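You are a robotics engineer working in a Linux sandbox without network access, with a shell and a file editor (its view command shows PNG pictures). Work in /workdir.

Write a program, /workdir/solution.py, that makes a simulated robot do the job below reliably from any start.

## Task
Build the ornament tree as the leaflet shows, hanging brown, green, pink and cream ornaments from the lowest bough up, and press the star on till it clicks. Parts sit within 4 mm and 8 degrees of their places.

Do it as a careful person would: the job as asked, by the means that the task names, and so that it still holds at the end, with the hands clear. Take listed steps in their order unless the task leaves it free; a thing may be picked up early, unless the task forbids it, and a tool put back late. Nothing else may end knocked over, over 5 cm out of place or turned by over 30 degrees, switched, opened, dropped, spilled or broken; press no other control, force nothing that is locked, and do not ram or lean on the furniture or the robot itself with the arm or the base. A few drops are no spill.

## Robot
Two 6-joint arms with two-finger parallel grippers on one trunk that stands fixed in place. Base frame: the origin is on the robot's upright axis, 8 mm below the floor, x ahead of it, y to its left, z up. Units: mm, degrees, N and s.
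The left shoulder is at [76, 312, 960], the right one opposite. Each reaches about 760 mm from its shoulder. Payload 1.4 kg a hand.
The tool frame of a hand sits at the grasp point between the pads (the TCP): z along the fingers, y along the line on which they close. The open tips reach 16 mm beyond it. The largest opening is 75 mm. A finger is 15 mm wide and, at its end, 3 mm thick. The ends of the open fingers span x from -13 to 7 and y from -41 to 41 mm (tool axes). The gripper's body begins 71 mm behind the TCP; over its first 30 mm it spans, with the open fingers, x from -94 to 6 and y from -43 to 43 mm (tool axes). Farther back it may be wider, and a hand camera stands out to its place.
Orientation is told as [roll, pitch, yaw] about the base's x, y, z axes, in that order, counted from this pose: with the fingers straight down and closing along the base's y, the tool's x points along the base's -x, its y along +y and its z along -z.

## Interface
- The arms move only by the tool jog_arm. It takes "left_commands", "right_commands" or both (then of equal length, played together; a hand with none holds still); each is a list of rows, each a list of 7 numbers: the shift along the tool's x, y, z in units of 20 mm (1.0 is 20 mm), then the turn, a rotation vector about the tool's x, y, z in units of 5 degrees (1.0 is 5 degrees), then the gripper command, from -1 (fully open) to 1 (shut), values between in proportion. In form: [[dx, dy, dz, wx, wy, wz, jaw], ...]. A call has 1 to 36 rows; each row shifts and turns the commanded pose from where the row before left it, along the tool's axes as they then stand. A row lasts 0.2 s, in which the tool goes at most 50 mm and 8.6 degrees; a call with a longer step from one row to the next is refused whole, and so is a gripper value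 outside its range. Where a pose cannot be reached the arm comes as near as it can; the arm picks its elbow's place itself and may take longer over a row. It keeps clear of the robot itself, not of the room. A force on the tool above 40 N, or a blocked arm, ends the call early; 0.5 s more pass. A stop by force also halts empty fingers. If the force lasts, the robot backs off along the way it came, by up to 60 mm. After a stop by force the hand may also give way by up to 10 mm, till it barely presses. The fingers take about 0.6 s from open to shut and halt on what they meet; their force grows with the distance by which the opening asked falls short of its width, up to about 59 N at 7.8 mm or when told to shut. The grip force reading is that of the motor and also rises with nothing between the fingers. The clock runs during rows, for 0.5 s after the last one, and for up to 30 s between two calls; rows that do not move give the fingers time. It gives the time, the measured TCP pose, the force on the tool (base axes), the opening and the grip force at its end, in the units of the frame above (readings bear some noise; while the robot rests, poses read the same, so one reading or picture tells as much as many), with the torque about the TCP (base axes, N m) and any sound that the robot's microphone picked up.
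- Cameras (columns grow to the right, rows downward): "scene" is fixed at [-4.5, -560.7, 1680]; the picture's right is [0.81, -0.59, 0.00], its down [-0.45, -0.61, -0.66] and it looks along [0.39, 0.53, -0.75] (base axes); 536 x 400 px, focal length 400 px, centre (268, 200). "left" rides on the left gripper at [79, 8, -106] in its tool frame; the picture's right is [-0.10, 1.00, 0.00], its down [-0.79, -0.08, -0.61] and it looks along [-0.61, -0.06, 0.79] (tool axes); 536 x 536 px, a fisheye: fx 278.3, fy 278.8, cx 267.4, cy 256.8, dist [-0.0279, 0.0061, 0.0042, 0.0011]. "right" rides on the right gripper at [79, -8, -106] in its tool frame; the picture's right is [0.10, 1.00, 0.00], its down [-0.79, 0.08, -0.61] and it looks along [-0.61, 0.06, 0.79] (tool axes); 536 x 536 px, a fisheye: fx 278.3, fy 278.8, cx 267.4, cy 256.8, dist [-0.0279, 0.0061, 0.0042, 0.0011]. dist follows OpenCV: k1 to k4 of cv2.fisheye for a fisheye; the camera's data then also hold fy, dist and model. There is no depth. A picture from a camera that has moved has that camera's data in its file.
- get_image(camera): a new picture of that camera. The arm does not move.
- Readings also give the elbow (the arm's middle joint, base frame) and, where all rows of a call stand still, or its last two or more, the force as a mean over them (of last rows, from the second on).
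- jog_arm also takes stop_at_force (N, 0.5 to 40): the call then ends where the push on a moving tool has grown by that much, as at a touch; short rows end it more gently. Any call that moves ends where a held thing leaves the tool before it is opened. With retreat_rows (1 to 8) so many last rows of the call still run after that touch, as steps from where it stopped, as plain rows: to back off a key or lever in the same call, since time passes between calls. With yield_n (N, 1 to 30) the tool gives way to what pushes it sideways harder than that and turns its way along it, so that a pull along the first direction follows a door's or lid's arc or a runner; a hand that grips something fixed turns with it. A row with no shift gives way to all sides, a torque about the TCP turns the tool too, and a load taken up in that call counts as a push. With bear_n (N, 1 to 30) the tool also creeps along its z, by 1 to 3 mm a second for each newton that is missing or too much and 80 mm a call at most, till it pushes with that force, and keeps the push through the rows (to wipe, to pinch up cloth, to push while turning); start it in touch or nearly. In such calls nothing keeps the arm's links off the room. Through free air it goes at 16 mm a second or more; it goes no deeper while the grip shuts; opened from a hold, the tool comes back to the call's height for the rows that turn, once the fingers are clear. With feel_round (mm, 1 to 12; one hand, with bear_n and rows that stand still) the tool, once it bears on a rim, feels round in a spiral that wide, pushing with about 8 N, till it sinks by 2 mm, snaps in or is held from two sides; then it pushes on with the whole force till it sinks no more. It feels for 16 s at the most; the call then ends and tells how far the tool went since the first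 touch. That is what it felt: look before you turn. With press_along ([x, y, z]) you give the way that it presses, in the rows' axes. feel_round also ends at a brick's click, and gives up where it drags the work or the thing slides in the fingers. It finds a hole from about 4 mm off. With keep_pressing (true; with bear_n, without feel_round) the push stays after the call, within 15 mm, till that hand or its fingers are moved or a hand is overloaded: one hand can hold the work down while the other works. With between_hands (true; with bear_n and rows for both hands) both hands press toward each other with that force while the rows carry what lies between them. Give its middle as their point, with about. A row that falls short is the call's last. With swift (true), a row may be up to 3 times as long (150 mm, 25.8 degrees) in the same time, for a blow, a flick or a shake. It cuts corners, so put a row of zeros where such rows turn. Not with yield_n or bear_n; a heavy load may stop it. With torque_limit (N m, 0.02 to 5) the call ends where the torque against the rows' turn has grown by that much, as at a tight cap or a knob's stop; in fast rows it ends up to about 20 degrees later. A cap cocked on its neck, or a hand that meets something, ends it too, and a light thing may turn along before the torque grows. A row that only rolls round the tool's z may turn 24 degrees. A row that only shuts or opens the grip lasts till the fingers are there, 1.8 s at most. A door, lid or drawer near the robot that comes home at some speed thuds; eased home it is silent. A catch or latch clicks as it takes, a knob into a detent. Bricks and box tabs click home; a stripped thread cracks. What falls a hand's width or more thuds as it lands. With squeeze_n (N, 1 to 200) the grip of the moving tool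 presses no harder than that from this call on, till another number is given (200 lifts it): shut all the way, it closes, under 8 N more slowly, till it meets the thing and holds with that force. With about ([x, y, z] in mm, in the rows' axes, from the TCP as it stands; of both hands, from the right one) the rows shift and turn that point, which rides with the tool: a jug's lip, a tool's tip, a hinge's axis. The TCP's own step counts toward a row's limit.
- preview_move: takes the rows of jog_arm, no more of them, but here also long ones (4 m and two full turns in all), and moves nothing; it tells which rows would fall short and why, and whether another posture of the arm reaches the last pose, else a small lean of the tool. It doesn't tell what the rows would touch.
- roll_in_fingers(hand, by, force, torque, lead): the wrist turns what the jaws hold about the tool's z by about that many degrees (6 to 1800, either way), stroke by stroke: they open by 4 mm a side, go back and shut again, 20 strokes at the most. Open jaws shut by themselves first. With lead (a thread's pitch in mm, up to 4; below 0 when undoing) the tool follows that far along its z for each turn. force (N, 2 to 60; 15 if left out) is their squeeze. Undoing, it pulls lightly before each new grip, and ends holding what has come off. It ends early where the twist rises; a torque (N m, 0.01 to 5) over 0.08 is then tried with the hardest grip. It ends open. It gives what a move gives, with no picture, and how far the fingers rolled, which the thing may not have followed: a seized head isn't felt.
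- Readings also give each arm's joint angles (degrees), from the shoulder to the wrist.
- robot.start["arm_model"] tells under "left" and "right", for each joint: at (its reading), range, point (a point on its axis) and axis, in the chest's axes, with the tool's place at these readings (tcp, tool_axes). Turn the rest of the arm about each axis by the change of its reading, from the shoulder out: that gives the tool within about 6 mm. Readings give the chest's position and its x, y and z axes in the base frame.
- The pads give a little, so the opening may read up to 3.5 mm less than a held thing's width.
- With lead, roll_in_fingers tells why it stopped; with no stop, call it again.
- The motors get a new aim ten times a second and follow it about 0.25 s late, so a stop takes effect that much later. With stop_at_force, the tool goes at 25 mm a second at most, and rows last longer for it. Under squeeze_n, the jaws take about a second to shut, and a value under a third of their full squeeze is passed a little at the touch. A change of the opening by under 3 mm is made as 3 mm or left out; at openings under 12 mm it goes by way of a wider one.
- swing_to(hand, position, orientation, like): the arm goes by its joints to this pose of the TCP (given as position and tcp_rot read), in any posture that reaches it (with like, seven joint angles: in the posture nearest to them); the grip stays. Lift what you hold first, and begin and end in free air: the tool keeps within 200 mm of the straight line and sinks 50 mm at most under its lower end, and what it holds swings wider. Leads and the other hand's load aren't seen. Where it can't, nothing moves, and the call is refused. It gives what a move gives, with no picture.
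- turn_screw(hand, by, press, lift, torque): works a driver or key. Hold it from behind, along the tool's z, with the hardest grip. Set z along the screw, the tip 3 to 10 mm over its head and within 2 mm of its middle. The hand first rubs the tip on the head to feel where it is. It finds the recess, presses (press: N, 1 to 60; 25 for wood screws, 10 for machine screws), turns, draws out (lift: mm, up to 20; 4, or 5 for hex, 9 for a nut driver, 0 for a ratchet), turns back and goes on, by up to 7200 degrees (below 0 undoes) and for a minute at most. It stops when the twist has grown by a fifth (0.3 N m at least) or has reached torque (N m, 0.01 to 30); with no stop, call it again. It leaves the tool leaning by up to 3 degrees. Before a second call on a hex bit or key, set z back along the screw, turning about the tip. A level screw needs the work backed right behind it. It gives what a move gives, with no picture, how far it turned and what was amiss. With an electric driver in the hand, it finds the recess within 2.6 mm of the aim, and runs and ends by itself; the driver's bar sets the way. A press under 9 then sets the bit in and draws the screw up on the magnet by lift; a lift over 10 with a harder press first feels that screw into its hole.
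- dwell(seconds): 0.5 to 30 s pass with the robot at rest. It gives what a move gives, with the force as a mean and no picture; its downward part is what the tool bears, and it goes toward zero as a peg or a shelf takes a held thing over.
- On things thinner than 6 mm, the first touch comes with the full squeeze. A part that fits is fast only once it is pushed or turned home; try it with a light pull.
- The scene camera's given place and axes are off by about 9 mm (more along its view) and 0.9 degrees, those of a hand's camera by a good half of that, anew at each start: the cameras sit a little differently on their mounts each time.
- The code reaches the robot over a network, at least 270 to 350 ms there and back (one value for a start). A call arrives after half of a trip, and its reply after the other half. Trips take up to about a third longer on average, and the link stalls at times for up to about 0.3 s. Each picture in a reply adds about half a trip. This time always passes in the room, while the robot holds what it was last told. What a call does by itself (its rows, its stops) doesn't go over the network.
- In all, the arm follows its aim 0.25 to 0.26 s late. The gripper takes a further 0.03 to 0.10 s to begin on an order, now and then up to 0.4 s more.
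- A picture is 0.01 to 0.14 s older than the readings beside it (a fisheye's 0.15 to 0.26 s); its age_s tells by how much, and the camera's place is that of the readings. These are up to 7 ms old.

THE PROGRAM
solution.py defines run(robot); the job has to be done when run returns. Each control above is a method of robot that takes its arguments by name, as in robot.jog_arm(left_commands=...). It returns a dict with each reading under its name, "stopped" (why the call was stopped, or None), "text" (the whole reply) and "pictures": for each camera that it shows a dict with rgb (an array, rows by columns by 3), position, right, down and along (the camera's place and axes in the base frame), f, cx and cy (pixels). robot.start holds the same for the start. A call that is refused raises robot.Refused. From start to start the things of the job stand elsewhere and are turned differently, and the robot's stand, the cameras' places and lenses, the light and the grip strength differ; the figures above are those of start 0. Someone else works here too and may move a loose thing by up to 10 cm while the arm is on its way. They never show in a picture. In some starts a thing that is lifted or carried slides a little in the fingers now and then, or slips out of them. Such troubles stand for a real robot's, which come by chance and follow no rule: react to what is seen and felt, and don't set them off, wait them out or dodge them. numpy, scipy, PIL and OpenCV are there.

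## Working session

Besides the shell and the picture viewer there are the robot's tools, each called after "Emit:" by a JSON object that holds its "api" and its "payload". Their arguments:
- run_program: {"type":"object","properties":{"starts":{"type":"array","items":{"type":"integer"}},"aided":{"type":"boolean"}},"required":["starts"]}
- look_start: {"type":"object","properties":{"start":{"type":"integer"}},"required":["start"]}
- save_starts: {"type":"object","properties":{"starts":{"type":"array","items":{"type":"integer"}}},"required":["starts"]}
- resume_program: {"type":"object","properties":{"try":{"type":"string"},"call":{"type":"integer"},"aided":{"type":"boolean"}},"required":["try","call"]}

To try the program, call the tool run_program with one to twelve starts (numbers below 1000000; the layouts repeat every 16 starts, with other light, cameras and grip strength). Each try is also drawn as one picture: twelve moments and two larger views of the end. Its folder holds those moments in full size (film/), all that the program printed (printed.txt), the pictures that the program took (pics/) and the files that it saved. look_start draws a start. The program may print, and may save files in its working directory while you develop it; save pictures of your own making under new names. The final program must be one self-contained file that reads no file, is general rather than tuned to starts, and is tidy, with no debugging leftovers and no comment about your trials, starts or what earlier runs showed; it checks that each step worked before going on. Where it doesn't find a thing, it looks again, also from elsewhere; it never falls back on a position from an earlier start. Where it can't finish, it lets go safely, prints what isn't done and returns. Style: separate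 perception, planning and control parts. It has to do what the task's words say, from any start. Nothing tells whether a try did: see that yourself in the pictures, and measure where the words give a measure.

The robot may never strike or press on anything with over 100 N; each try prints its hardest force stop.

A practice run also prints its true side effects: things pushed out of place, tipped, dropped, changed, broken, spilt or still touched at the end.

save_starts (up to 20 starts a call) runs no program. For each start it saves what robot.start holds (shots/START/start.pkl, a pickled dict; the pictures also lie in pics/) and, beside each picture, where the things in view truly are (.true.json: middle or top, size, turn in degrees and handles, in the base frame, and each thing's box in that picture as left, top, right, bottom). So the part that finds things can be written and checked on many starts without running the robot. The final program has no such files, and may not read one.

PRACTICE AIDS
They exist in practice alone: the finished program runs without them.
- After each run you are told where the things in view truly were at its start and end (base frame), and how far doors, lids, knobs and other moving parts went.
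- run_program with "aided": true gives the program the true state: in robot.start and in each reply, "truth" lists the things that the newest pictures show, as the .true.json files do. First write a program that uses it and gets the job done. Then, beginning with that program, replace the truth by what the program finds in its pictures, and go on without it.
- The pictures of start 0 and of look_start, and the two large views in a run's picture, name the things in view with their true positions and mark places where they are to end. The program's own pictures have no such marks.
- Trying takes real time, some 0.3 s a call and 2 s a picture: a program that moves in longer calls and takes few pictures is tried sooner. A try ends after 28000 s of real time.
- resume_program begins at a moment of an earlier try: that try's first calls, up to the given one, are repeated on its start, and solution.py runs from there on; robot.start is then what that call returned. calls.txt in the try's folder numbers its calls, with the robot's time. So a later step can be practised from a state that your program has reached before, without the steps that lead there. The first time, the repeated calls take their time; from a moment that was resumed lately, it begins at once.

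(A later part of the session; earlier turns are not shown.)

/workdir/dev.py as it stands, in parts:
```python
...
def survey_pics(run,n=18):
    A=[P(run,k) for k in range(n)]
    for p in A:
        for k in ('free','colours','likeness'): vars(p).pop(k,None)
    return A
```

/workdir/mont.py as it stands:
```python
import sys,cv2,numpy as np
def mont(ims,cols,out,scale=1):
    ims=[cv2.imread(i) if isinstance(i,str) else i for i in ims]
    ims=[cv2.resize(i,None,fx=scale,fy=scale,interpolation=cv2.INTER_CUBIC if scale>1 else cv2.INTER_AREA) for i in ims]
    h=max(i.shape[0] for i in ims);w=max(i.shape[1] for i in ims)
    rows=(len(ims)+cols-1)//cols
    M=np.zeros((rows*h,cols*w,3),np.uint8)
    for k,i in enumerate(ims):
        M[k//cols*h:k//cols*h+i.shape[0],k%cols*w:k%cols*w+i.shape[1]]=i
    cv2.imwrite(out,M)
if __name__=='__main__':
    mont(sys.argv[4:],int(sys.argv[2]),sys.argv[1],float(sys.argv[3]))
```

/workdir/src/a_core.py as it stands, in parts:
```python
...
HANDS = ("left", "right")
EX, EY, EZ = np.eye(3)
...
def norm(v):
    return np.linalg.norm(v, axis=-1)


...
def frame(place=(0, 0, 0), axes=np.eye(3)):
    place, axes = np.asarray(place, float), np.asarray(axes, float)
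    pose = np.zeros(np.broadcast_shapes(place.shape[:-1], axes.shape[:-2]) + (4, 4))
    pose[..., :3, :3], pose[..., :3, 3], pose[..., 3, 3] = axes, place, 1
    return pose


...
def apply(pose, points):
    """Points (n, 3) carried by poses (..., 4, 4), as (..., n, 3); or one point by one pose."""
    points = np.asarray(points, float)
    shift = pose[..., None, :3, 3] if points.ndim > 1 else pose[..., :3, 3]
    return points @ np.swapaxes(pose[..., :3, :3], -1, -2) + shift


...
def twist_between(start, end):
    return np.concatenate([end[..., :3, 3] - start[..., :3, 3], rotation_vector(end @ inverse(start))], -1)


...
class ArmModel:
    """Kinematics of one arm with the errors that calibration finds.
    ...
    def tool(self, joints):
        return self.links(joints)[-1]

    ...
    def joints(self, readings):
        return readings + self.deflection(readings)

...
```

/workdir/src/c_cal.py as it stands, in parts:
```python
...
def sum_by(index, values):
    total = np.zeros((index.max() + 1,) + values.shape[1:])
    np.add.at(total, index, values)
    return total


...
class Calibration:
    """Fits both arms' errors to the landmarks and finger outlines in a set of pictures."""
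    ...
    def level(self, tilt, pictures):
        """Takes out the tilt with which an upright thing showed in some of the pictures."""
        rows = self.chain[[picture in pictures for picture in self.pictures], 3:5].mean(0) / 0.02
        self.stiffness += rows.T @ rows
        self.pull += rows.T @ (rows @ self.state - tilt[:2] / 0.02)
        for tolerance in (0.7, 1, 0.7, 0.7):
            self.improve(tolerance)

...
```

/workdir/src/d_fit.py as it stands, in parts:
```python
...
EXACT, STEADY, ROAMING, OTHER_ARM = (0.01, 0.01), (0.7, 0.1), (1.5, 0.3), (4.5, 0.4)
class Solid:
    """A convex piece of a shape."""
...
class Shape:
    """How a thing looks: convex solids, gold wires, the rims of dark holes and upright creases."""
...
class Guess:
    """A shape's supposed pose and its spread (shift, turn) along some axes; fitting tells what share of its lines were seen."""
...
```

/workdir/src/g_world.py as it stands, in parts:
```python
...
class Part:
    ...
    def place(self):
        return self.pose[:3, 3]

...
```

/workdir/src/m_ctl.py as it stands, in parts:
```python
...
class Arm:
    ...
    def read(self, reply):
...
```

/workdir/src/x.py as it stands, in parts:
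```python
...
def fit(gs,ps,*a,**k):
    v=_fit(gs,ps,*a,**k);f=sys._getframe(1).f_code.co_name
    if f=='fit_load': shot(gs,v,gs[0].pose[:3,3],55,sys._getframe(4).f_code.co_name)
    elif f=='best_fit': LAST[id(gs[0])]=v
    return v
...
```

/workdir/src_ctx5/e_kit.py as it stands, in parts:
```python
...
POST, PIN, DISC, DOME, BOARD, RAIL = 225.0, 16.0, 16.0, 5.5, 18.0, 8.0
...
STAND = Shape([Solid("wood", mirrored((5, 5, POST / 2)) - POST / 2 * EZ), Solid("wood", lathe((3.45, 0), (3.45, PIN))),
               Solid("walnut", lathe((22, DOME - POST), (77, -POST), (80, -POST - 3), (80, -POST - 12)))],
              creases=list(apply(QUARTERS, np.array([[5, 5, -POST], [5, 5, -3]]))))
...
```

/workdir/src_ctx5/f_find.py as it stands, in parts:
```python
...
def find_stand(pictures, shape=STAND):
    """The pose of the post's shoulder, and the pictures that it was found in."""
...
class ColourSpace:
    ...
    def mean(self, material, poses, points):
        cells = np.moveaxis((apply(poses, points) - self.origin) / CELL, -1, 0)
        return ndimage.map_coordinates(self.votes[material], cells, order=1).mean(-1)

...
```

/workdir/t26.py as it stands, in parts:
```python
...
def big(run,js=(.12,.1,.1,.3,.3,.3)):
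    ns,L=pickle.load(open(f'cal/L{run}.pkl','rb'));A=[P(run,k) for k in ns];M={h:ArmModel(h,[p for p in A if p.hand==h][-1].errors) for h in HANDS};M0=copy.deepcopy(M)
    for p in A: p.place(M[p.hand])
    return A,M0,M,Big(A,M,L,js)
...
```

```bash
cd /workdir && cat src/h_plan.py
```

```text
# =============================================================================
# Planning: clearance and paths
# =============================================================================

ROBOT_BODY = [box((-150, -432, 793), (154, 432, 852)), box((-150, -50, 850), (-18, 50, 1750)),
              *(Block(frame([60, y, 925]), (57, 57, 80), cylinder=True) for y in (300, -300))]
UNEXPLORED = [box((230, -900, 600), (1200, 900, 1022)), box((560, -900, 600), (1200, 900, 1110)),
              box((100, 570, 600), (1200, 900, 1600))]
PARKED = np.array([-35.0, -28, 100, 75, 90, -20])
SURVEY = np.array([[-20.0, -7, 91, 78, 91, 4], [-15, 13, 70, 78, 103, 61], [5, 14, 66, 78, 112, 75],
                   [0, 13, 70, 80, 90, 0], [-25, 1, 80, 78, 66, -40], [-18, 11, 72, 82, 68, -98],
                   [24, 1, 84, 80, 74, -77], [61, 21, 69, 62, 114, -91], [28, 17, 66, 74, 85, -11],
                   [24, 27, 54, 81, 78, 98], [35, 26, 55, 65, 87, 58]])
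CAMERA = np.array([79.0, 0, -106])
FAR = 45.0


@cache
def hand_spheres(side, opening):
    """Spheres (x, y, z, radius) that fill the gripper and its camera, in the tool frame."""
    spheres = []
    for z, back, thickness in ((13.8, -5, 3), (7, -11, 3.7), (0, -17, 4.5), (-8, -25, 5.5), (-16, -32, 7),
                               (-26, -41, 11), (-38, -53, 15), (-50, -70, 19), (-62, -96, 23)):
        radius, front = thickness / 2, 8 - z / 14
        for x in np.linspace(back + radius, front - radius, round((front - back) / max(thickness, 6.5))):
            spheres += [(x, sign * (opening / 2 + radius), z, radius) for sign in (1, -1)]
    spheres += [(x, y, -83, 18) for x in (-80, -56, -32, -6) for y in (-30, -10, 10, 30)]
    spheres += [(x, y, -80, 15) for x in (-87, -1) for y in (-37, 37)]
    spheres += [(-44, 0, z, 37) for z in (-110, -138, -166)] + [(-82, 0, -104, 21)]
    spheres += [(x, 5 * side, -124, 11) for x in (0, 15, 30, 45, 60)] + [(88, 9 * side, -120, 24)]
    return np.array(spheres, float)


LINK_SPHERES = {
    1: np.array([(0, 0, 170, 40), (0, 0, 264, 58)], float),
    2: np.array([(40, 0, 45, 55), (100, 0, 60, 40), (150, 0, 60, 40), (200, 0, 60, 40)], float),
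    3: np.array([(0, 0, 0, 46), (30, 0, 45, 36), (74, 0, 52, 35), (74, 0, 78, 35)], float),
}
ARM_SPHERES = sum(map(len, LINK_SPHERES.values()))


def carried_spheres(pose, spheres):
    centres = apply(pose, spheres[:, :3])
    return np.concatenate([centres, np.broadcast_to(spheres[:, 3:], centres.shape[:-1] + (1,))], -1)


def gaps(spheres, blocks):
    """Each sphere's distance to the nearest block, up to FAR."""
    flat = spheres.reshape(-1, 4)
    x, y, z, radius = np.ascontiguousarray(flat.T, np.float32)
    nearest = np.full(len(flat), FAR)
    for block in blocks:
        centre = np.float32(block.pose[:3, 3])
        extent = np.float32(abs(block.pose[:3, :3]) @ block.half + block.radius + FAR)
        near = np.flatnonzero((abs(z - centre[2]) - radius < extent[2]) & (abs(y - centre[1]) - radius < extent[1]))
        near = near[abs(x[near] - centre[0]) - radius[near] < extent[0]]
        if len(near):
            nearest[near] = np.minimum(nearest[near], block.distance(flat[near, :3]) - flat[near, 3])
    return nearest.reshape(spheres.shape[:-1])


@dataclass
class Space:
    """The room in which one arm moves, with its opening and with spheres round its load (tool frame)."""

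    model: ArmModel
    blocks: list
    opening: float = 75.0
    load: np.ndarray = field(default_factory=lambda: np.zeros((0, 4)))

    def spheres(self, links):
        hand = np.vstack([hand_spheres(self.model.side, round(self.opening)), self.load])
        return np.concatenate([carried_spheres(links[k], s) for k, s in (*LINK_SPHERES.items(), (5, hand))], -2)

    def obstacles(self, joints):
        """The arm in a posture, as the other arm has to reckon with it."""
        spheres = self.spheres(self.model.links(joints))
        return [Cluster(spheres[:ARM_SPHERES] + [0, 0, 0, 10]), Cluster(spheres[ARM_SPHERES:])]

    def clearance(self, joints):
        """Free distance round the arm for each posture; far below zero if the joints do not allow it."""
        allowed = self.model.slack(joints) > 1
        links = self.model.links(joints[allowed])
        spheres = self.spheres(links)
        hand = spheres[:, ARM_SPHERES:]
        beside = (hand[..., :3] - links[1][:, None, :3, 3]) @ links[1][:, :3, :3]
        beside[..., 2] -= np.clip(beside[..., 2], 0, 264)
        result = np.full(allowed.shape, -99.0)
        result[allowed] = np.minimum(gaps(spheres, self.blocks).min(-1), (norm(beside) - hand[..., 3]).min(-1) - 50)
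        return result

    def travel_of(self, joints):
        """How far any part of the arm goes from each posture to the next."""
        return norm(np.diff(self.spheres(self.model.links(joints))[..., :3], axis=0)).max(-1)

    def between(self, start, end):
        return np.linspace(start, end, int(self.travel_of(np.linspace(start, end, 5)).sum() / 9) + 2)

    def corners(self, start, goal):
        """Postures joined by free straight legs, found by growing random trees from both ends."""
        ends = np.array([start, goal])
        at_ends = self.clearance(ends)
        places = self.model.tool(ends)[:, :3, 3]

        def free_part(a, b):
            joints = self.between(a, b)
            away = norm(self.model.tool(joints)[:, None, :3, 3] - places) + abs(joints[:, None] - ends).max(-1)
            free = self.clearance(joints) >= np.minimum((at_ends - 1.5 + 0.08 * away).min(1), 16)
            return joints[:np.argmin(np.r_[True, free[1:], False])], free[1:].all()

        if free_part(start, goal)[1]:
            return ends
        random = np.random.default_rng(0)
        trees = [[[start]], [[goal]]]
        for step in range(500):
            own, other = trees[step % 2], trees[1 - step % 2]
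            if random.random() < 0.7:
                twist = np.r_[random.normal([0, 0, 90], 60), random.normal(0, 20, 3)] * random.uniform(0.3, 1.5)
                aim = self.model.solve(nudged(self.model.tool(own[random.integers(len(own))][-1]), twist))
            else:
                aim = random.uniform([-70, -30, 50, 0, 50, -100], [70, 40, 130, 85, 130, 100])
            if np.isnan(aim).any():
                continue
            branch = min(own, key=lambda way: norm(way[-1] - aim))
            reached, _ = free_part(branch[-1], aim)
            if len(reached) < 3:
                continue
            own.append(branch + [reached[-1]])
            facing = min(other, key=lambda way: norm(way[-1] - reached[-1]) * random.uniform(0.6, 1))
            if free_part(reached[-1], facing[-1])[1]:
                way = (own[-1] + facing[::-1])[::-1 if step % 2 else 1]
                way = [q for a, b in itertools.pairwise(way) for q in np.linspace(a, b, 4)[:-1]] + [goal]
                kept = [0]
                for k in range(len(way) - 1):
                    if k == kept[-1]:
                        kept.append(next((j for j in range(len(way) - 1, k + 1, -1) if free_part(way[k], way[j])[1]), k + 1))
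                return np.array(way)[kept]
        raise Setback("found no free way for the arm")

    def path(self, start, goal, speed=42.0):
        """One posture for each row of a free way, slower near obstacles and at corners."""
        rows = []
        for a, b in itertools.pairwise(self.corners(start, goal)):
            joints = self.between(a, b)
            steps = self.travel_of(joints)
            run = np.r_[0, np.cumsum(steps)]
            pace = np.clip(np.minimum(1.2 * self.clearance(joints), 10 + np.minimum(run, 0.5 * (run[-1] - run))), 8, speed)
            clock = np.r_[0, np.cumsum(steps / pace[1:] + 1e-6)]
            share = np.interp(np.linspace(0, clock[-1], int(clock[-1]) + 2)[1:], clock, np.linspace(0, 1, len(clock)))
            rows.append(a + share[:, None] * (b - a))
        return np.concatenate(rows)


def tool_axes(heading, pitch, roll=0.0):
    """The tool pointing down, then rolled, pitched (below zero: pointing ahead) and headed."""
    return turn(EZ, heading) @ turn(EY, pitch) @ turn(EX, roll) @ turn(EY, 180)


def in_sight(points, eyes, blocks):
    """The share of the points that each eye can see past the blocks."""
    toward = eyes[:, None, None] - points[:, None]
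    line = points[:, None] + toward * np.geomspace(0.04, 0.9, 22)[:, None]
    return (gaps(np.concatenate([line, np.full(line.shape[:-1] + (1,), 2.5)], -1), blocks).min(-1) > 0).mean(-1)


def viewpoint(space, start, points, screens, rate, random, distance):
    """A posture from which the camera sees the points past the screens; rate judges the directions to look from."""
    count, model, target = 6000, space.model, points.mean(0)
    heading = bearing(target - model.base[:3, 3]) + random.normal(0, 12, count)
    pitch, roll, spin = random.uniform([-125, -85, -110], [20, 85, 110], (count, 3)).T
    inward = random.uniform(0, 20, count)
    rays = rotation(np.column_stack([random.uniform(-1, 1, count) * (18 + inward), -inward, 0 * inward])) @ EZ
    away = distance + random.exponential(45, count)
    tools = frame(target) @ tool_axes(heading, pitch, roll) @ turn(EZ, spin) @ frame(-CAMERA - away[:, None] * rays)
    joints, eyes = model.solve(tools), apply(tools, CAMERA)
    merit = rate(unit(eyes - target)) - away / 120 - np.nan_to_num(norm(joints - start)) / 250
    order = np.argsort(-merit)
    best = (-np.inf, None)
    for batch in np.array_split(order[model.slack(joints[order]) > 3], 16):
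        if not len(batch) or merit[batch[0]] < best[0]:
            break
        batch = batch[space.clearance(joints[batch]) > 18]
        if len(batch):
            total = merit[batch] + 5 * (in_sight(points, eyes[batch], screens) - 1)
            best = max(best, (total.max(), batch[total.argmax()]))
    if best[1] is None:
        raise Setback("found no place to look from")
    return joints[best[1]]
```

```bash
cd /workdir && cat src/i_grasp.py
```

```text
# =============================================================================
# Planning: grasps, hand-overs and places
# =============================================================================

SPARE = 11.0
HOVER = 12.0
APPROACH = 45.0
WIGGLE = 4.0
STAR_PUSHES = (3, 6, 9, 13, 17, 21, 25, 29, 33)


@dataclass
class Grasps:
    """Tool poses in a part's frame, the spots and widths that they grip, and how good they are for carrying and placing."""

    tool: np.ndarray
    spot: np.ndarray
    width: np.ndarray
    carrying: np.ndarray
    placing: np.ndarray

    def __getitem__(self, index):
        return Grasps(*(values[index] for values in vars(self).values()))

    @property
    def gape(self):
        """How wide a hand opens to take the part from the other one."""
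        return np.maximum(self.width + SPARE + 3, 30)


def hand_gaps(side, tools, openings, blocks):
    """The least distance from the blocks of a hand at each of the tool poses."""
    least, steps = np.zeros(len(tools)), np.round(openings / 2) * 2
    for opening in np.unique(steps):
        chosen = np.flatnonzero(steps == opening)
        for batch in np.array_split(chosen, len(chosen) // 2000 + 1):
            least[batch] = gaps(carried_spheres(tools[batch], hand_spheres(side, opening)), blocks).min(-1)
    return least


@cache
def grasps_for(kind):
    """Random grasps of a kind of part, in which the hand touches it only with the pads."""
    random, count = np.random.default_rng(0), {"bough": 40000, "star": 24000}.get(kind.family, 10000)
    spin, depth, style = random.uniform([0, 2, 0], [360, 7, 1], (count, 3)).T
    spot, (slant, carrying, placing) = np.zeros((count, 3)), np.zeros((3, count))
    if kind.family == "bough":
        length, flat, askew = kind.shape.wires[0][0, 0], style < 0.2, style > 0.4
        spot[:, 0] = random.uniform(8 - length, length - 8, count) * np.where(askew, 1, random.random(count))
        spin = random.choice([0, 180], count)
        slant = askew * random.uniform(-40, 40, count) + flat * random.choice([-90, 90], count)
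        across, lean = np.interp(abs(spot[:, 0]), [16, length], [25, 13]), np.radians(abs(slant))
        width = across * np.cos(lean) + 12 * np.sin(lean)
        # A slanted grip holds two opposite edges, of which one lies deeper between the fingers.
        stagger = askew * abs(across * np.sin(lean) - 12 * np.cos(lean))
        depth = depth + 5 * ~flat - stagger / 2 * (lean > 0.2)
        carrying = -abs(spot[:, 0]) / np.where(flat, 80, 20) - askew * (1 + lean * 4)
        # Held by its edges, a bough would pivot in the fingers and jam on the post.
        placing = np.where(flat, -abs(spot[:, 0]) / 20, -np.inf)
    elif kind.family == "trunk":
        spot[:, 2] = random.uniform(-18, 23, count)
        width, carrying = 34 - 0.16 * spot[:, 2], -abs(spot[:, 2]) / 60
    elif kind.family == "bead":
        width = np.full(count, 31.0)
    elif kind.family == "star":
        # By the tube, by the faces, from notch to notch, or from a point to the opposite notch.
        style, point = np.digitize(style, [0.35, 0.5, 0.75]), 72 * random.integers(5, size=count)
        point, outward = point * (style > 1), np.choose(style, [random.uniform(-40, -32, count), random.uniform(0, 8, count), -12.5, 4])
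        spot = outward[:, None] * (rotation(point[:, None] * EY) @ EZ)
        over = random.choice([0, 180], count)
        spin, slant = np.choose(style, [spin, over, 90, 90]), np.choose(style, [0, 0, point + over, point + over + 90])
        width, depth = np.choose(style, [20.0, 10, 35, 50]), depth + np.choose(style, [5, 4, 6, 6])
        carrying, placing = np.choose(style, [0, 0, -2, -3]), np.choose(style, [0, -1, -np.inf, -np.inf])
    else:
        slant, width = random.normal(0, 4 if "drop" in kind.name else 30, count), np.full(count, 44.0)
        carrying = -abs(slant) / 90
    tool = frame(spot) @ turn(EZ, spin) @ turn(EX, slant) @ turn(EY, random.uniform(0, 360, count)) @ frame(-depth[:, None] * EZ)
    return Grasps(tool, spot, width, carrying - (depth / 16) ** 2, placing)[hand_gaps(1, tool, width + 6, kind.blocks) > 0]


def lifted(tool, heights):
    """The tool drawn upward within the plane of its fingers."""
    closing = tool[..., :3, 1]
    return frame(np.asarray(heights, float)[:, None] * unit(EZ - closing * closing[..., 2:])[..., None, :]) @ tool[..., None, :, :]


def withdrawn(tool, distances):
    return tool[..., None, :, :] @ frame(-np.asarray(distances, float)[:, None] * EZ)


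def ease(model, legs, wanted, strict=True):
    """How easily an arm runs through legs (tool poses by grasp, openings, blocks), for the wanted grasps."""
    least_slack, least_room = (5, 1) if strict else (1.5, -2)
    slack, room = np.where(wanted, 99.0, -99.0), np.full(len(wanted), FAR)
    for tools, _, _ in legs:
        left = slack > least_slack
        slack[left] = np.minimum(slack[left], model.slack(model.solve(tools[left])).min(-1))
    for tools, openings, blocks in legs:
        steps = np.round(openings / 4) * 4
        for k, opening in itertools.product(range(tools.shape[1]), np.unique(steps)):
            left = (slack > least_slack) & (room > least_room) & (steps == opening)
            if left.any():
                room[left] = np.minimum(room[left], Space(model, blocks, opening).clearance(model.solve(tools[left, k])))
    merit = -5 / np.maximum(slack, 1) - 3 / np.maximum(room + 1, 1)
    return np.where((slack > least_slack) & (room > least_room), merit, -np.inf)


def varied(tools, merit, count, apart=25.0):
    """Indices of the best tool poses that differ clearly from each other."""
    merit, chosen = merit.copy(), []
    marks = apply(tools, np.array([[0, 0, 0], [0, 0, -70], [70, 0, -70]]))
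    while len(chosen) < count and merit.max() > -np.inf:
        chosen.append(merit.argmax())
        merit[norm(marks - marks[chosen[-1]]).max(-1) < apart] = -np.inf
    return np.array(chosen, int)


@dataclass(eq=False)
class Step:
    """One part's way onto the tree, as its poses in the stand's frame; an ornament's step names that of its bough."""

    kind: Kind
    way: np.ndarray
    limb: "Step" = None

    def variants(self):
        """(cost, way): the way itself, and makeshifts that leave the part to swing or slide into its place."""
        if self.kind.family == "ornament":
            ring = frame(RING_HEIGHT * EZ)
            return [(norm(turns) / 8, self.way @ ring @ frame(axes=rotation(turns)) @ inverse(ring))
                    for turns in itertools.product((0, 20, -20, 40, -40), (0, 20, -20), (0, 22, -22))]
        heights = {"bough": (0, 25, 70, 130), "star": (0,)}.get(self.kind.family, (0, 25))
        return [(height / 25, raised(self.way, [0, 0, height])) for height in heights
                if height < self.way[1, 2, 3] - self.way[2, 2, 3] - 12]


@dataclass
class Route:
    step: Step
    way: np.ndarray
    cost: float


def hook_way(limb):
    """An ornament's poses in a bough's frame: before the hook's tip, round its dip, and hanging."""
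    _, dip, tip = limb.shape.wires[0]
    return frame(np.array([tip + [HOVER, 0, -1], dip + [1, 0, 3], dip - (RING_RADIUS - 2) * EZ]) - RING_HEIGHT * EZ)


def leaflet_stages():
    """The leaflet's stages in their order; the steps within a stage may be taken in any order."""
    stages, height = [], DOME - POST
    for level, (limb, trinket) in enumerate(zip(BOUGHS, ORNAMENTS)):
        for kind in (BEAD if level else TRUNK, limb):
            way = frame((np.array([[PIN + HOVER], [0], [height]]) + kind.height / 2) * EZ) @ turn(EZ, 90 * level)
            stages.append([Step(kind, way)])
            height += kind.height
        stages.append([Step(trinket, way[-1] @ end @ hook_way(limb), stages[-1][0]) for end in limb.alike])
    return stages + [[Step(STAR, frame((np.array([[PIN + HOVER], [PIN], [0]]) + STAR_TUBE) * EZ))]]


@dataclass
class Meeting:
    """A hand-over: the giver's posture and the taker's grasp."""

    merit: float
    joints: np.ndarray
    grasp: Grasps


class Planner:
    """Finds how a part gets to one of the steps' places: in one hand, or passed from hand to hand."""

    def __init__(self, models, steps, stand, blocks, table, random, leeway=0.0):
        self.models, self.kind, self.blocks, self.table, self.random = models, steps[0].kind, blocks, table, random
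        self.stand, self.leeway, self.grasps = stand, leeway, grasps_for(self.kind)
        routes = [Route(step, way @ alike, cost) for step in steps for cost, way in step.variants() for alike in self.kind.alike]
        self.routes = sorted(routes, key=lambda route: route.cost)
        self.placeable, self.offers = cache(self.placeable), cache(self.offers)

    def partner(self, model):
        return self.models[model is self.models[0]]

    def placing(self, model, grasps, route, strict=True):
        """For each grasp, the merit of taking the part along a route and letting go of it."""
        way = self.stand @ route.way
        dense = np.concatenate([way[:1]] + [straight(a, b, 25) for a, b in itertools.pairwise(way)])[::-1]
        wanted = grasps.placing > -np.inf
        if self.kind is STAR:
            pressing = model.solve(way[-1] @ grasps.tool)
            wanted &= model.slack(pressing + STAR_PUSHES[-1] * model.give(pressing)) > 3 * strict
        elif self.kind.family == "ornament":
            wanted &= gaps(carried_spheres(dense, self.kind.spheres[:1]), self.blocks).min() > -5
        else:
            dense = np.concatenate([dense, way[1] @ turn(EZ, [WIGGLE, -WIGGLE])])
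        leaving = withdrawn(way[-1] @ grasps.tool, [0, 15, 30, APPROACH])
        legs = [(dense @ grasps.tool[:, None], grasps.width, self.blocks),
                (leaving, grasps.width + SPARE, self.blocks + Part(self.kind, way[-1]).blocks)]
        return grasps.placing - route.cost + ease(model, legs, wanted, strict)

    def placeable(self, model):
        merits = [self.placing(model, self.grasps, route) for route in self.routes if route.cost <= self.leeway]
        return self.grasps.carrying + np.max(merits, 0)

    def route_for(self, model, grasp):
        """The best route for an arm that holds the part like this; None if there is none."""
        best, chosen = -np.inf, None
        for route in self.routes:
            if route.cost < min(-best, self.leeway + 3) and (merit := self.placing(model, grasp, route, strict=False)[0]) > best:
                best, chosen = merit, route
        return chosen

    def offers(self, model, count=2500):
        """Postures in which an arm may hold a part out to the other one, and their merits."""
        places = self.random.uniform([300, -130, 880], [540, 130, 1160], (count, 3))
        pitch, roll, spin = self.random.uniform([-135, -80, -112], [0, 80, 112], (count, 3)).T
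        joints = model.solve(frame(places) @ tool_axes(bearing(places - model.base[:3, 3]), pitch, roll) @ turn(EZ, spin))
        inland = (self.table.half - abs(apply(inverse(self.table.pose), places)))[:, :2].min(1)
        merit = -5 / np.maximum(model.slack(joints), 1) + np.minimum(inland - 200, 0) / 150 - (places[:, 2] - 880) / 600
        good = Space(model, self.blocks).clearance(joints) > 25
        return joints[good], merit[good]

    def finger_room(self, giver, held, taken):
        """The least gap between the two hands as the taker comes in and the giver draws back."""
        between, room = inverse(held.tool) @ taken.tool, FAR
        for opening, back, ahead in ((0, 0, (0, 20, APPROACH)), (SPARE, 0, (0,)), (SPARE, 20, (0,)), (SPARE, APPROACH, (0,))):
            hand = [Cluster(carried_spheres(frame(-back * EZ), hand_spheres(giver.side, round(held.width[0] + opening))))]
            for distance in ahead:
                tools = between @ frame(-distance * EZ)
                room = np.minimum(room, hand_gaps(-giver.side, tools, taken.width if opening else taken.gape, hand))
        return room

    def arm_room(self, giver, held, meeting):
        """The least gap round the arms at a hand-over, but for that between the hands."""
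        taker, tool = self.partner(giver), giver.tool(meeting.joints)
        giving = Space(giver, self.blocks, held.width[0], carried_spheres(inverse(held.tool[0]), self.kind.spheres))
        taking = Space(taker, self.blocks)
        joints = taker.solve(withdrawn(tool @ inverse(held.tool[0]) @ meeting.grasp.tool[0], [0, APPROACH]))
        room = min(giving.clearance(giver.solve(withdrawn(tool, [0, APPROACH]))).min(), taking.clearance(joints).min())
        if room < 0:
            return room
        spheres, (links, hand) = taking.spheres(taker.links(joints)), giving.obstacles(meeting.joints)
        return min(room, gaps(spheres, [links]).min(), gaps(spheres[:, :ARM_SPHERES], [hand]).min())

    def still_meets(self, giver, held, meeting):
        return self.finger_room(giver, held, meeting.grasp)[0] > 1.5 and self.arm_room(giver, held, meeting) > 8

    def meetings(self, giver, held, merit):
        """Hand-overs from a grasp to grasps of the other hand with the given merits, the better ones first."""
        taker, (postures, offer_merit) = self.partner(giver), self.offers(giver)
        if self.kind.family == "bough":
            # Seen end on, a bough is hard to aim at.
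            merit = merit + np.minimum(norm(apply(self.grasps.tool, CAMERA)[:, 1:]) - 80, 0) / 25
        chosen = np.union1d(varied(self.grasps.tool, merit, 200, 12), varied(self.grasps.tool, merit, 150, 45))
        room = self.finger_room(giver, held, self.grasps[chosen])
        chosen, merit = chosen[room > 4], merit[chosen[room > 4]] - 8 / room[room > 4]
        parts = giver.tool(postures) @ inverse(held.tool[0])
        for k in varied(self.grasps.tool[chosen], merit, 40) if len(chosen) else ():
            taken = self.grasps[chosen[k:k + 1]]
            slack = taker.slack(taker.solve(withdrawn(parts @ taken.tool[0], [0, APPROACH]))).min(-1)
            total = np.where(slack > 8, merit[k] + offer_merit - 10 / np.maximum(slack, 1), -np.inf)
            meetings = (Meeting(total[p], postures[p], taken) for p in np.argsort(-total)[:min(5, np.count_nonzero(slack > 8))])
            yield from itertools.islice((meeting for meeting in meetings if self.arm_room(giver, held, meeting) > 18), 1)

    def meeting(self, giver, held, twice=True):
        """The best hand-over after which the taker can place the part, or else pass it back for that."""
        taker = self.partner(giver)
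        found = list(itertools.islice(self.meetings(giver, held, self.placeable(taker)), 4))
        if twice and not found:
            for meeting in itertools.islice(self.meetings(giver, held, self.grasps.carrying + self.grasps.placing), 8):
                if second := self.meeting(taker, meeting.grasp, twice=False):
                    found.append(Meeting(meeting.merit + second.merit, meeting.joints, meeting.grasp))
        return max(found, key=lambda meeting: meeting.merit, default=None)

    def picking(self, model, part, bed):
        tools, width, blocks = lifted(part.pose @ self.grasps.tool, [0, 20, APPROACH]), self.grasps.width, self.blocks + bed
        return ease(model, [(tools, width + SPARE, blocks), (tools[:, :1], width, blocks)], width > 0)

    def pick(self, part, bed):
        """(merit, arm model, grasp) for taking up a loose part with as few hand-overs as may be; None if there is none."""
        picking = {model: self.picking(model, part, bed) for model in self.models}
        direct = {model: merit + self.placeable(model) for model, merit in picking.items() if merit.max() > -np.inf}
        options = [(merit.max(), model, merit.argmax()) for model, merit in direct.items() if merit.max() > -np.inf]
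        for twice in (False, True):
            if max((merit for merit, _, _ in options), default=-np.inf) > (-np.inf if twice else -5):
                break
            for model, merit in picking.items():
                for k in varied(self.grasps.tool, merit + self.grasps.carrying, 2 if twice else 6):
                    if meeting := self.meeting(model, self.grasps[[k]], twice):
                        options.append((merit[k] + self.grasps.carrying[k] + meeting.merit, model, k))
        if options:
            merit, model, k = max(options, key=lambda option: option[0])
            return merit, model, self.grasps[[k]]


def building_ease(models, world, stand, random):
    """How easily the arms reach all places of a tree that is turned like this stand."""
    blocks, total = world.blocks(), 0.0
    for step in itertools.chain(*leaflet_stages()):
        if step.kind.family in ("bough", "ornament"):
            planner = Planner(models, [step], stand, blocks, world.table, random)
            total += max(*(planner.placeable(model).max() for model in models), -10)
            if step.kind.family == "ornament" and gaps(carried_spheres(stand @ step.way, step.kind.spheres), world.blocks()).min() < 0:
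                total -= 50
        blocks = blocks + Part(step.kind, stand @ step.way[-1]).blocks
    return total


def unloading(model, load, opening, blocks, table, random, count=6000):
    """A tool pose in which a held part all but rests on a free spot of the table."""
    kind = load.kind
    spots = apply(table.pose, random.uniform(-1, 1, (count, 3)) * (table.half - 90) * [1, 1, 0] + table.half * EZ)
    tilt, drop = random.exponential(8, count), 2 + random.exponential(6, count)
    poses = turn(EZ, random.uniform(0, 360, count)) @ turn(EX, tilt) @ turn(EZ, random.uniform(0, 360, count))
    poses = poses @ random.choice(kind.rests.reshape(-1, 4, 4), count) @ random.choice(kind.alike, count)
    poses = frame(spots) @ raised(poses, drop - kind.lowest(poses))
    room = gaps(carried_spheres(poses, kind.spheres), [block for block in blocks if block is not table]).min(-1)
    tools = poses @ inverse(load.pose)
    legs = [(np.concatenate([lifted(tools, [0, APPROACH]), withdrawn(tools, [APPROACH])], 1), np.full(count, opening + SPARE), blocks)]
    merit = ease(model, legs, room > 10) + room / 15 - tilt / 8 - drop / 5
    if merit.max() == -np.inf:
        raise Setback(f"found no place to put the {kind.name} down")
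    return tools[merit.argmax()]
```

```bash
cd /workdir && cat dev.py t25.py t26.py lg.sh; nproc; free -g
```

```text
import os
os.environ['OMP_NUM_THREADS']='1';os.environ['OPENBLAS_NUM_THREADS']='1'
import time,glob,pickle,json,sys
for _f in sorted(glob.glob('/workdir/src/[a-z]_*.py')): exec(compile(open(_f).read(),_f,'exec'))
np.set_printoptions(precision=2,suppress=True,linewidth=170)
from mont import mont
def rpy_pose(p,r): return frame(p,Rotation.from_euler('xyz',r,degrees=True).as_matrix()@np.diag([-1.,1,-1]))
def mounts(s):
    d=pickle.load(open(f'/workdir/shots/{s}/start.pkl','rb'))
    return {h:inverse(rpy_pose(d[h+'_position'],d[h+'_tcp_rot']))@stated_camera(d['pictures'][h]) for h in HANDS}
def crop(p,c,half,scale,pts=None,flip=True,gain=1):
    u=p.project(np.asarray(c,float)) if len(c)==3 else np.asarray(c,float);s=-scale if flip else scale;W=int(2*half*scale)
    M=np.array([[s,0,W/2-s*u[0]],[0,s,W/2-s*u[1]]]);im=cv2.warpAffine(cv2.convertScaleAbs(p.rgb[...,::-1],alpha=gain),M,(W,W),flags=cv2.INTER_CUBIC)
    for k,P in enumerate(pts or []):
        P=np.atleast_2d(P);uv=p.project(P) if P.shape[-1]==3 else P
        for x in uv*s+M[:,2]:
            if abs(x).max()<1e4: cv2.circle(im,tuple(int(v) for v in np.round(x*4)),4,[(0,0,255),(255,255,0),(255,0,255),(0,255,0)][k%4],-1,cv2.LINE_AA,2)
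    return im
def pics(path):
    out=[]
    for d in pickle.load(open(path,'rb')) if isinstance(path,str) else path:
        p=Picture.__new__(Picture);p.__dict__.update(d);out.append(p)
    return out
def ortho(p,origin,ax,ay,xr,yr,res=0.25,grid=10,gain=1):
    xs=np.arange(xr[0],xr[1],res);ys=np.arange(yr[1],yr[0],-res)
    uv=p.project(np.asarray(origin,float)+xs[None,:,None]*ax+ys[:,None,None]*ay).astype(np.float32)
    im=cv2.remap(cv2.convertScaleAbs(p.rgb[...,::-1],alpha=gain),uv,None,cv2.INTER_CUBIC)
    if grid:
        for x in range(int(np.ceil(xr[0]/grid))*grid,int(xr[1]),grid):
            for y in range(int(np.ceil(yr[0]/grid))*grid,int(yr[1]),grid):
                cv2.circle(im,(int(round((x-xr[0])/res)),int(round((yr[1]-y)/res))),2 if x%(5*grid)==0 and y%(5*grid)==0 else 1,(0,0,255) if x==0 or y==0 else (255,255,0),-1)
    return im
def cal(s):
    P,E,L=pickle.load(open(f'/workdir/cal/{s}.pkl','rb'));return pics(P),{h:ArmModel(h,E[h]) for h in HANDS},L

def show(gs,p,half=None,size=300,c=None,gain=1.3):
    g=gs[0];c=g.pose[:3,3] if c is None else c;h=(half or 45)*278/norm(c-p.eye)
    return crop(p,c,h,size/2/h,[apply(g.pose,m[1]) for g in gs for m in visible_marks(g,gs,p)],gain=gain)
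def truth(s):
    T={}
    for f in glob.glob(f'/workdir/shots/{s}/pics/*.true.json'):
        for t in json.load(open(f))['things']: T[(t['name'],*t['centre'])]=t
    return list(T.values())
def true_places(s,kind,T):
    t=truth(s);st=[x for x in t if 'stand' in x['name']][0];d=T[:3,3]-np.add(st['centre'],[0,0,112.5])
    w=kind.name.split();return [(x['centre']+d,x['yaw'],x['tilt']) for x in t if all(a in x['name'].split() for a in w) and (kind is not TRUNK or 'turned' in x['name'])]
def world(s): return pickle.load(open(f'/workdir/cal/w{s}.pkl','rb'))
def edges(b):
    if b.cylinder: return apply(b.pose,circle(b.half[0],16)+b.half[2]*EZ)
    c=mirrored(b.half);return apply(b.pose,np.concatenate([np.linspace(p,q,30) for p,q in itertools.combinations(c,2) if (p!=q).sum()==1]))
def snapped(s):
    W=world(s)
    for p in W.loose:
        if p.kind.family=='bough' or angle(p.pose[:3,2],EZ)<8: p.pose=frame([*p.place[:2],W.height+18+{'bough':14,'bead':17.5,'trunk':32.5,'ornament':22}[p.kind.family]])@turn(EZ,bearing(p.pose[:3,0]))
    K={k.name:k for k in KIT}
    for p in W.loose: p.kind=K[p.kind.name]
    return W

KINDS={k.name:k for k in KIT}
def P(run,k): return pics(f'/workdir/runs/{run}/p{k}.pkl')[0]
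def pairs(run):
    """(holder picture, other picture) taken one after the other"""
    n=len(glob.glob(f'/workdir/runs/{run}/p[0-9]*.pkl'));A=[P(run,k) for k in range(22,n)];k=0
    while k<len(A)-1:
        a,b=A[k],A[k+1]
        if a.load and not b.load and a.hand!=b.hand and norm(b.eye-a.tool[:3,3])<300 and angle(a.tool[:3,3]-b.eye,b.pose[:3,2])<60: yield a,b;k+=1
        k+=1
def spot_of(a):
    if len(a.load)>2: return a.load[2]
    return inverse(a.load[1])[:3,3]*{'bough':EX,'trunk':EZ,'star':EZ}.get(KINDS[a.load[0]].family,0)
def survey_pics(run,n=18):
    A=[P(run,k) for k in range(n)]
    for p in A:
        for k in ('free','colours','likeness'): vars(p).pop(k,None)
    return A
exec(open('dev.py').read())
# landmarks over all pictures of a run
for run in sys.argv[1:]:
    n=len(glob.glob(f'runs/{run}/p[0-9]*.pkl'));A=[]
    for k in range(n):
        p=P(run,k)
        if all(q.hand!=p.hand or abs(q.readings-p.readings).max()>6 for q in A): A.append(p)
    A=A[:110];M={h:ArmModel(h,[p for p in A if p.hand==h][-1].errors) for h in HANDS}
    for p in A: p.place(M[p.hand])
    t0=time.time();L=landmarks(A);print(run,n,len(A),len(L[0]),np.bincount(L[1]),time.time()-t0)
    pickle.dump(([p.n for p in A],L),open(f'cal/L{run}.pkl','wb'))
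exec(open('dev.py').read())
_fm=finger_misses
def finger_misses(ps,r): return _fm([p for p in ps if p.n<22],r)
class Big(Calibration):
    def __init__(self,pictures,models,L,js):
        self.pictures,self.models=pictures,models;self.places,self.view,self.point,self.seen=L
        count,size=len(pictures),self.SIZE
        spread=np.r_[ArmModel.SPREAD,ArmModel.SPREAD,np.tile(js,count)]
        self.state=np.r_[models['left'].errors,models['right'].errors,np.zeros(6*count)]
        self.stiffness=np.diag(spread**-2.);self.pull=self.stiffness@np.r_[ArmModel.USUAL,ArmModel.USUAL,np.zeros(6*count)]
        self.chain=np.zeros((count,9,len(spread)))
        for k,p in enumerate(pictures):
            sl,f=model_slopes(p,models[p.hand].errors),HANDS.index(p.hand)*size
            self.chain[k,:,f:f+size]=sl[:9];self.chain[k,:6,2*size+6*k:2*size+6*k+6]=sl[:6,:6]
        for t in (12,8,6,4,3,2,1.5,1,1,.7,.7,.7): self.improve(t)
def big(run,js=(.12,.1,.1,.3,.3,.3)):
    ns,L=pickle.load(open(f'cal/L{run}.pkl','rb'));A=[P(run,k) for k in ns];M={h:ArmModel(h,[p for p in A if p.hand==h][-1].errors) for h in HANDS};M0=copy.deepcopy(M)
    for p in A: p.place(M[p.hand])
    return A,M0,M,Big(A,M,L,js)
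if __name__=='__main__':
  for run in sys.argv[1:]:
    A,M0,M,C=big(run);D=C.state[2*C.SIZE:].reshape(-1,6);n=np.bincount(C.view,C.miss<1,len(A))
    print(run,np.median(C.miss).round(2))
    for h in HANDS:
        k=[i for i,p in enumerate(A) if p.hand==h and n[i]>25];R=np.array([A[i].readings for i in k])
        print(h,'resid',D[k].std(0),'tcp diff',np.percentile(norm((M[h].tool(M[h].joints(R))-M0[h].tool(M0[h].joints(R)))[:,:3,3]),[50,90,100]).round(1))
        for m in (M0,M): print('  ',*(f'{a}{np.round(v,2 if a in "sag play lean" else 1)}' for a,v in m[h].error.items()))
    pickle.dump((np.array([p.readings for p in A]),[p.hand for p in A],[p.n for p in A],n,D,{h:M[h].errors for h in HANDS}),open(f'cal/D{run}.pkl','wb'))
#!/bin/bash
# lg.sh RUN START : terse log
grep -v "^  [0-9]\|rivals\|inhand" runs/$1_start$2/log.txt | sed 's/  */ /g;s/\[ /[/g;s/; the commanded pose.*//;s/lead \[[^]]*\] //' | awk '/^shot/{o="#"$2;for(i=4;i<=NF;i++){if($i~/^[0-9]/)o=o" "substr($i,3);else if($i~/^(hole|wire)/)o=o substr($i,1,1) substr($i,7)};printf "%s; ",o;next}/^(=====|!!|Try|Giv)/{printf "\n%s ",$0;next}{printf "%s ",$0}' | cut -c1-${3:-900}
2
               total        used        free      shared  buff/cache   available
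Mem:               3           0           2           0           0           3
Swap:              0           0           0
```

```bash
cd /workdir && cat > t27.py <<'E'
exec(open('dev.py').read())
def compare(M,run,tag):
    R,H,N,n,D,E=pickle.load(open(f'cal/D{run}.pkl','rb'));B={h:ArmModel(h,E[h]) for h in HANDS}
    k=[i for i in range(len(R)) if N[i]>=22]
    a=np.array([M[H[i]].tool(M[H[i]].joints(R[i])) for i in k]);b=np.array([B[H[i]].tool(B[H[i]].joints(R[i])) for i in k])
    pa,pb=a[:,:3,3],b[:,:3,3];r,_=Rotation.align_vectors(pb-pb.mean(0),pa-pa.mean(0));T=frame(pb.mean(0)-r.apply(pa.mean(0)),r.as_matrix())
    d=twist_between(T@a,b);sc=np.sum((pa-pa.mean(0))**2)**.5/np.sum((pb-pb.mean(0))**2)**.5
    print(run,tag,'rot',r.as_rotvec(degrees=True),'scale %.4f'%sc,'pos',np.percentile(norm(d[:,:3]),[50,90,100]),'ang',np.percentile(norm(d[:,3:]),[50,100]),flush=True)
if __name__=='__main__':
  for run in sys.argv[1:]:
    A=survey_pics(run,22);M={h:ArmModel(h) for h in HANDS}
    for p in A: p.place(M[p.hand])
    C=Calibration(A,M);compare(M,run,'plain')
    stand,views=find_stand(A);t=np.degrees(np.cross(EZ,stand[:3,2]));print('stand tilt',t,stand[:3,3])
    h=stand[2,3]-POST-DISC;P_=C.cloud
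    for lev in (0,18):
        Q=P_[abs(P_[:,2]-h-lev)<8]
        for _ in range(8):
            X=np.c_[Q[:,:2]-[450,0],np.ones(len(Q))];c=np.linalg.lstsq(X,Q[:,2],rcond=None)[0];e=Q[:,2]-X@c;Q=Q[abs(e)<2.2*e.std()]
        print(' plane',lev,len(Q),'tilt',np.degrees([c[1],-c[0]]),c[2]-h,e.std().round(2),np.ptp(Q,axis=0))
    C.level(t,views);compare(M,run,'level')
E
(timeout 500 python3 t27.py 018_start16 018_start17 > /tmp/a.txt 2>&1 & timeout 500 python3 t27.py 018_start22 018_start44 > /tmp/b.txt 2>&1; wait); cat /tmp/a.txt /tmp/b.txt
```

```text
018_start16 plain rot [ 0.07 -0.12  0.29] scale 1.0041 pos [1.36 2.21 2.51] ang [0.27 0.34]
stand tilt [-0.08  0.82  0.  ] [404.9  227.67 984.38]
 plane 0 27 tilt [0.16 0.47] 0.9325338568407915 2.94 [ 374.13 1172.04   12.44]
 plane 18 61 tilt [-0.06  0.25] 18.413307779486445 3.52 [ 638.74 1661.56   13.67]
018_start16 level rot [0.01 0.72 0.16] scale 1.0020 pos [1.14 2.47 3.45] ang [0.37 0.49]
018_start17 plain rot [0.02 0.05 0.26] scale 0.9997 pos [0.59 0.98 2.91] ang [0.29 0.31]
stand tilt [ 0.19  0.66 -0.  ] [566.57 -39.64 980.06]
 plane 0 4 tilt [0.4  1.86] 8.385854572274184 0.51 [288.16 500.51   7.07]
 plane 18 64 tilt [-0.02  0.4 ] 20.467837535107265 3.02 [446.56 970.45  12.71]
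018_start17 level rot [0.15 0.61 0.24] scale 1.0007 pos [0.78 1.17 2.4 ] ang [0.34 0.42]
018_start22 plain rot [ 0.01 -0.14 -0.29] scale 1.0002 pos [0.84 1.59 2.01] ang [0.22 0.38]
stand tilt [ 0.11  0.97 -0.  ] [333.31 204.19 979.33]
 plane 0 16 tilt [0.62 0.39] 3.5858453119169553 1.4 [382.27 924.82  11.94]
 plane 18 40 tilt [ 0.26 -0.38] 15.076848217397128 3.9 [449.7  948.22  15.68]
018_start22 level rot [ 0.18  0.77 -0.18] scale 0.9984 pos [1.03 2.11 3.32] ang [0.21 0.48]
018_start44 plain rot [-0.07 -0.17  0.04] scale 1.0008 pos [0.88 1.83 3.03] ang [0.29 0.41]
stand tilt [ 0.06  0.89 -0.  ] [568.52 131.03 977.42]
 plane 0 19 tilt [0.26 0.67] 4.101742040042723 3.04 [ 619.29 1535.71   14.59]
 plane 18 38 tilt [0.1  1.02] 22.54836850184381 3.06 [504.42 914.35  14.03]
018_start44 level rot [-0.01  0.67  0.16] scale 1.0009 pos [0.85 1.67 2.23] ang [0.27 0.44]
```

```bash
cd /workdir && cat > t28.py <<'E'
_a=__import__('sys').argv;__name__='x';exec(open('t26.py').read())
for run in _a[1:]:
    A,M0,M,C=big(run)
    stand,views=find_stand([p for p in A if p.n<22]);print(run,'stand tilt',np.degrees(np.cross(EZ,stand[:3,2])),stand[:3,3])
    h=stand[2,3]-POST-DISC;P_=C.places[(sum_by(C.point,1.*(C.miss<.7))>=6)]
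    for lev in (0,18):
        Q=P_[(abs(P_[:,2]-h-lev)<8)&(P_[:,0]<800)&(abs(P_[:,1])<700)]
        for _ in range(8):
            X=np.c_[Q[:,:2]-[450,0],np.ones(len(Q))];c=np.linalg.lstsq(X,Q[:,2],rcond=None)[0];e=Q[:,2]-X@c;Q=Q[abs(e)<2*e.std()]
        print(' plane',lev,len(Q),'tilt',np.degrees([c[1],-c[0]]),(c[2]-h).round(1),e.std().round(2),np.ptp(Q,axis=0))
    V=[p for p in A if 22<=p.n<26]
    w=pickle.load(open(f'runs/{run}/w1.pkl','rb'))
    for name,sh in (('all',STAND),('post',replace(STAND,solids=[*STAND.solids[:2],Solid('',STAND.solids[2].corners)])),('disc',Shape([Solid('',STAND.solids[0].corners),STAND.solids[2]]))):
      for vs in (views,V+views):
        g=Guess(sh,frame(stand[:3,3],w['stand'][:3,:3]),(5,5,5,2,2,5));fit([g],vs,6,EXACT);print('  ',name,len(vs),np.degrees(np.cross(EZ,g.pose[:3,2]))[:2],g.pose[:3,3],apply(g.pose,-POST*EZ),round(g.support,2))
E
(timeout 550 python3 t28.py 018_start16 018_start17 > /tmp/a.txt 2>&1 & timeout 550 python3 t28.py 018_start22 018_start44 > /tmp/b.txt 2>&1; wait); cat /tmp/a.txt /tmp/b.txt
```

```text
Traceback (most recent call last):
  File "/workdir/t28.py", line 1, in <module>
    _a=__import__('sys').argv;__name__='x';exec(open('t26.py').read())
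                                           ~~~~^^^^^^^^^^^^^^^^^^^^^^^
  File "<string>", line 1, in <module>
  File "<string>", line 4, in <module>
  File "/workdir/src/i_grasp.py", line 118, in <module>
    @dataclass(eq=False)
     ~~~~~~~~~^^^^^^^^^^
AttributeError: 'NoneType' object has no attribute '__dict__'. Did you mean: '__dir__'?
Traceback (most recent call last):
  File "/workdir/t28.py", line 1, in <module>
    _a=__import__('sys').argv;__name__='x';exec(open('t26.py').read())
                                           ~~~~^^^^^^^^^^^^^^^^^^^^^^^
  File "<string>", line 1, in <module>
  File "<string>", line 4, in <module>
  File "/workdir/src/i_grasp.py", line 118, in <module>
    @dataclass(eq=False)
     ~~~~~~~~~^^^^^^^^^^
AttributeError: 'NoneType' object has no attribute '__dict__'. Did you mean: '__dir__'?
```

```bash
cd /workdir && sed -i 's/limb: "Step" = None/limb: object = None/' src/i_grasp.py && (timeout 550 python3 t28.py 018_start16 018_start17 > /tmp/a.txt 2>&1 & timeout 550 python3 t28.py 018_start22 018_start44 > /tmp/b.txt 2>&1; wait); tail -n 30 /tmp/a.txt /tmp/b.txt
```

```text
==> /tmp/a.txt <==
numpy/_core/_methods.py:222: RuntimeWarning: Degrees of freedom <= 0 for slice
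  ret = _var(a, axis=axis, dtype=dtype, out=out, ddof=ddof,
numpy/_core/_methods.py:180: RuntimeWarning: invalid value encountered in divide
  arrmean = um.true_divide(arrmean, div, out=arrmean,
numpy/_core/_methods.py:214: RuntimeWarning: invalid value encountered in scalar divide
  ret = ret.dtype.type(ret / rcount)
018_start16 stand tilt [-0.07  0.78  0.  ] [401.88 229.42 983.63]
 plane 0 2 tilt [  21.98 -218.73] -742.6 0.0 [ 94.29 975.82  14.46]
 plane 18 7 tilt [-1.02 -1.49] 23.3 0.67 [268.35 686.2   10.3 ]
   all 10 [-0.11  0.78] [401.31 229.34 985.43] [398.26 228.91 760.45] 0.79
   all 14 [-0.11  0.79] [401.37 229.4  986.01] [398.25 228.95 761.03] 0.79
   post 10 [-0.11  0.82] [401.36 229.34 984.11] [398.15 228.91 759.13] 0.78
   post 14 [-0.12  0.85] [401.43 229.41 984.01] [398.09 228.95 759.03] 0.8
   disc 10 [0.27 0.87] [401.7  227.76 986.22] [398.28 228.82 761.24] 0.8
   disc 14 [0.08 0.91] [401.84 228.62 986.6 ] [398.27 228.95 761.63] 0.79
018_start17 stand tilt [ 0.26  0.8  -0.  ] [566.22 -35.8  981.15]
Traceback (most recent call last):
  File "/workdir/t28.py", line 10, in <module>
    print(' plane',lev,len(Q),'tilt',np.degrees([c[1],-c[0]]),(c[2]-h).round(1),e.std().round(2),np.ptp(Q,axis=0))
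                                                                                                 ~~~~~~^^^^^^^^^^
ValueError: zero-size array to reduction operation maximum which has no identity

==> /tmp/b.txt <==
018_start22 stand tilt [ 0.2   0.92 -0.  ] [333.33 203.68 982.06]
 plane 0 7 tilt [0.73 1.  ] 4.7 1.09 [ 445.13 1028.68   14.6 ]
 plane 18 20 tilt [0.22 0.24] 16.2 3.48 [ 276.05 1139.19   12.49]
   all 10 [-0.04  0.94] [333.24 204.32 983.27] [329.54 204.18 758.3 ] 0.78
   all 14 [0.04 0.91] [333.21 203.82 983.86] [329.63 203.96 758.89] 0.8
   post 10 [0.27 0.98] [333.22 204.16 982.28] [329.38 205.21 757.32] 0.77
   post 14 [0.05 0.96] [333.22 203.86 982.12] [329.43 204.06 757.15] 0.81
   disc 10 [0.72 0.79] [332.54 200.89 983.52] [329.44 203.73 758.56] 0.8
   disc 14 [0.34 0.58] [331.74 202.51 984.02] [329.45 203.85 759.04] 0.79
018_start44 stand tilt [ 0.08  0.91 -0.  ] [567.77 130.04 979.59]
 plane 0 2 tilt [ -84.22 -237.89] -738.6 0.0 [305.82 859.98   5.68]
 plane 18 10 tilt [-2.98 -9.42] -9.5 0.62 [ 328.67 1189.84   10.  ]
   all 10 [0.02 0.99] [566.47 129.63 982.24] [562.6  129.7  757.27] 0.83
   all 14 [-0.07  1.1 ] [566.81 129.95 982.46] [562.48 129.69 757.5 ] 0.82
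   post 10 [-0.07  1.22] [566.48 129.6  980.37] [561.68 129.34 755.43] 0.86
   post 14 [-0.08  1.19] [566.83 129.91 980.63] [562.17 129.61 755.67] 0.84
   disc 10 [-1.14  3.05] [575.66 135.02 983.48] [563.68 130.54 758.85] 0.81
   disc 14 [-0.32  1.23] [567.53 131.25 982.7 ] [562.68 129.98 757.76] 0.8
```

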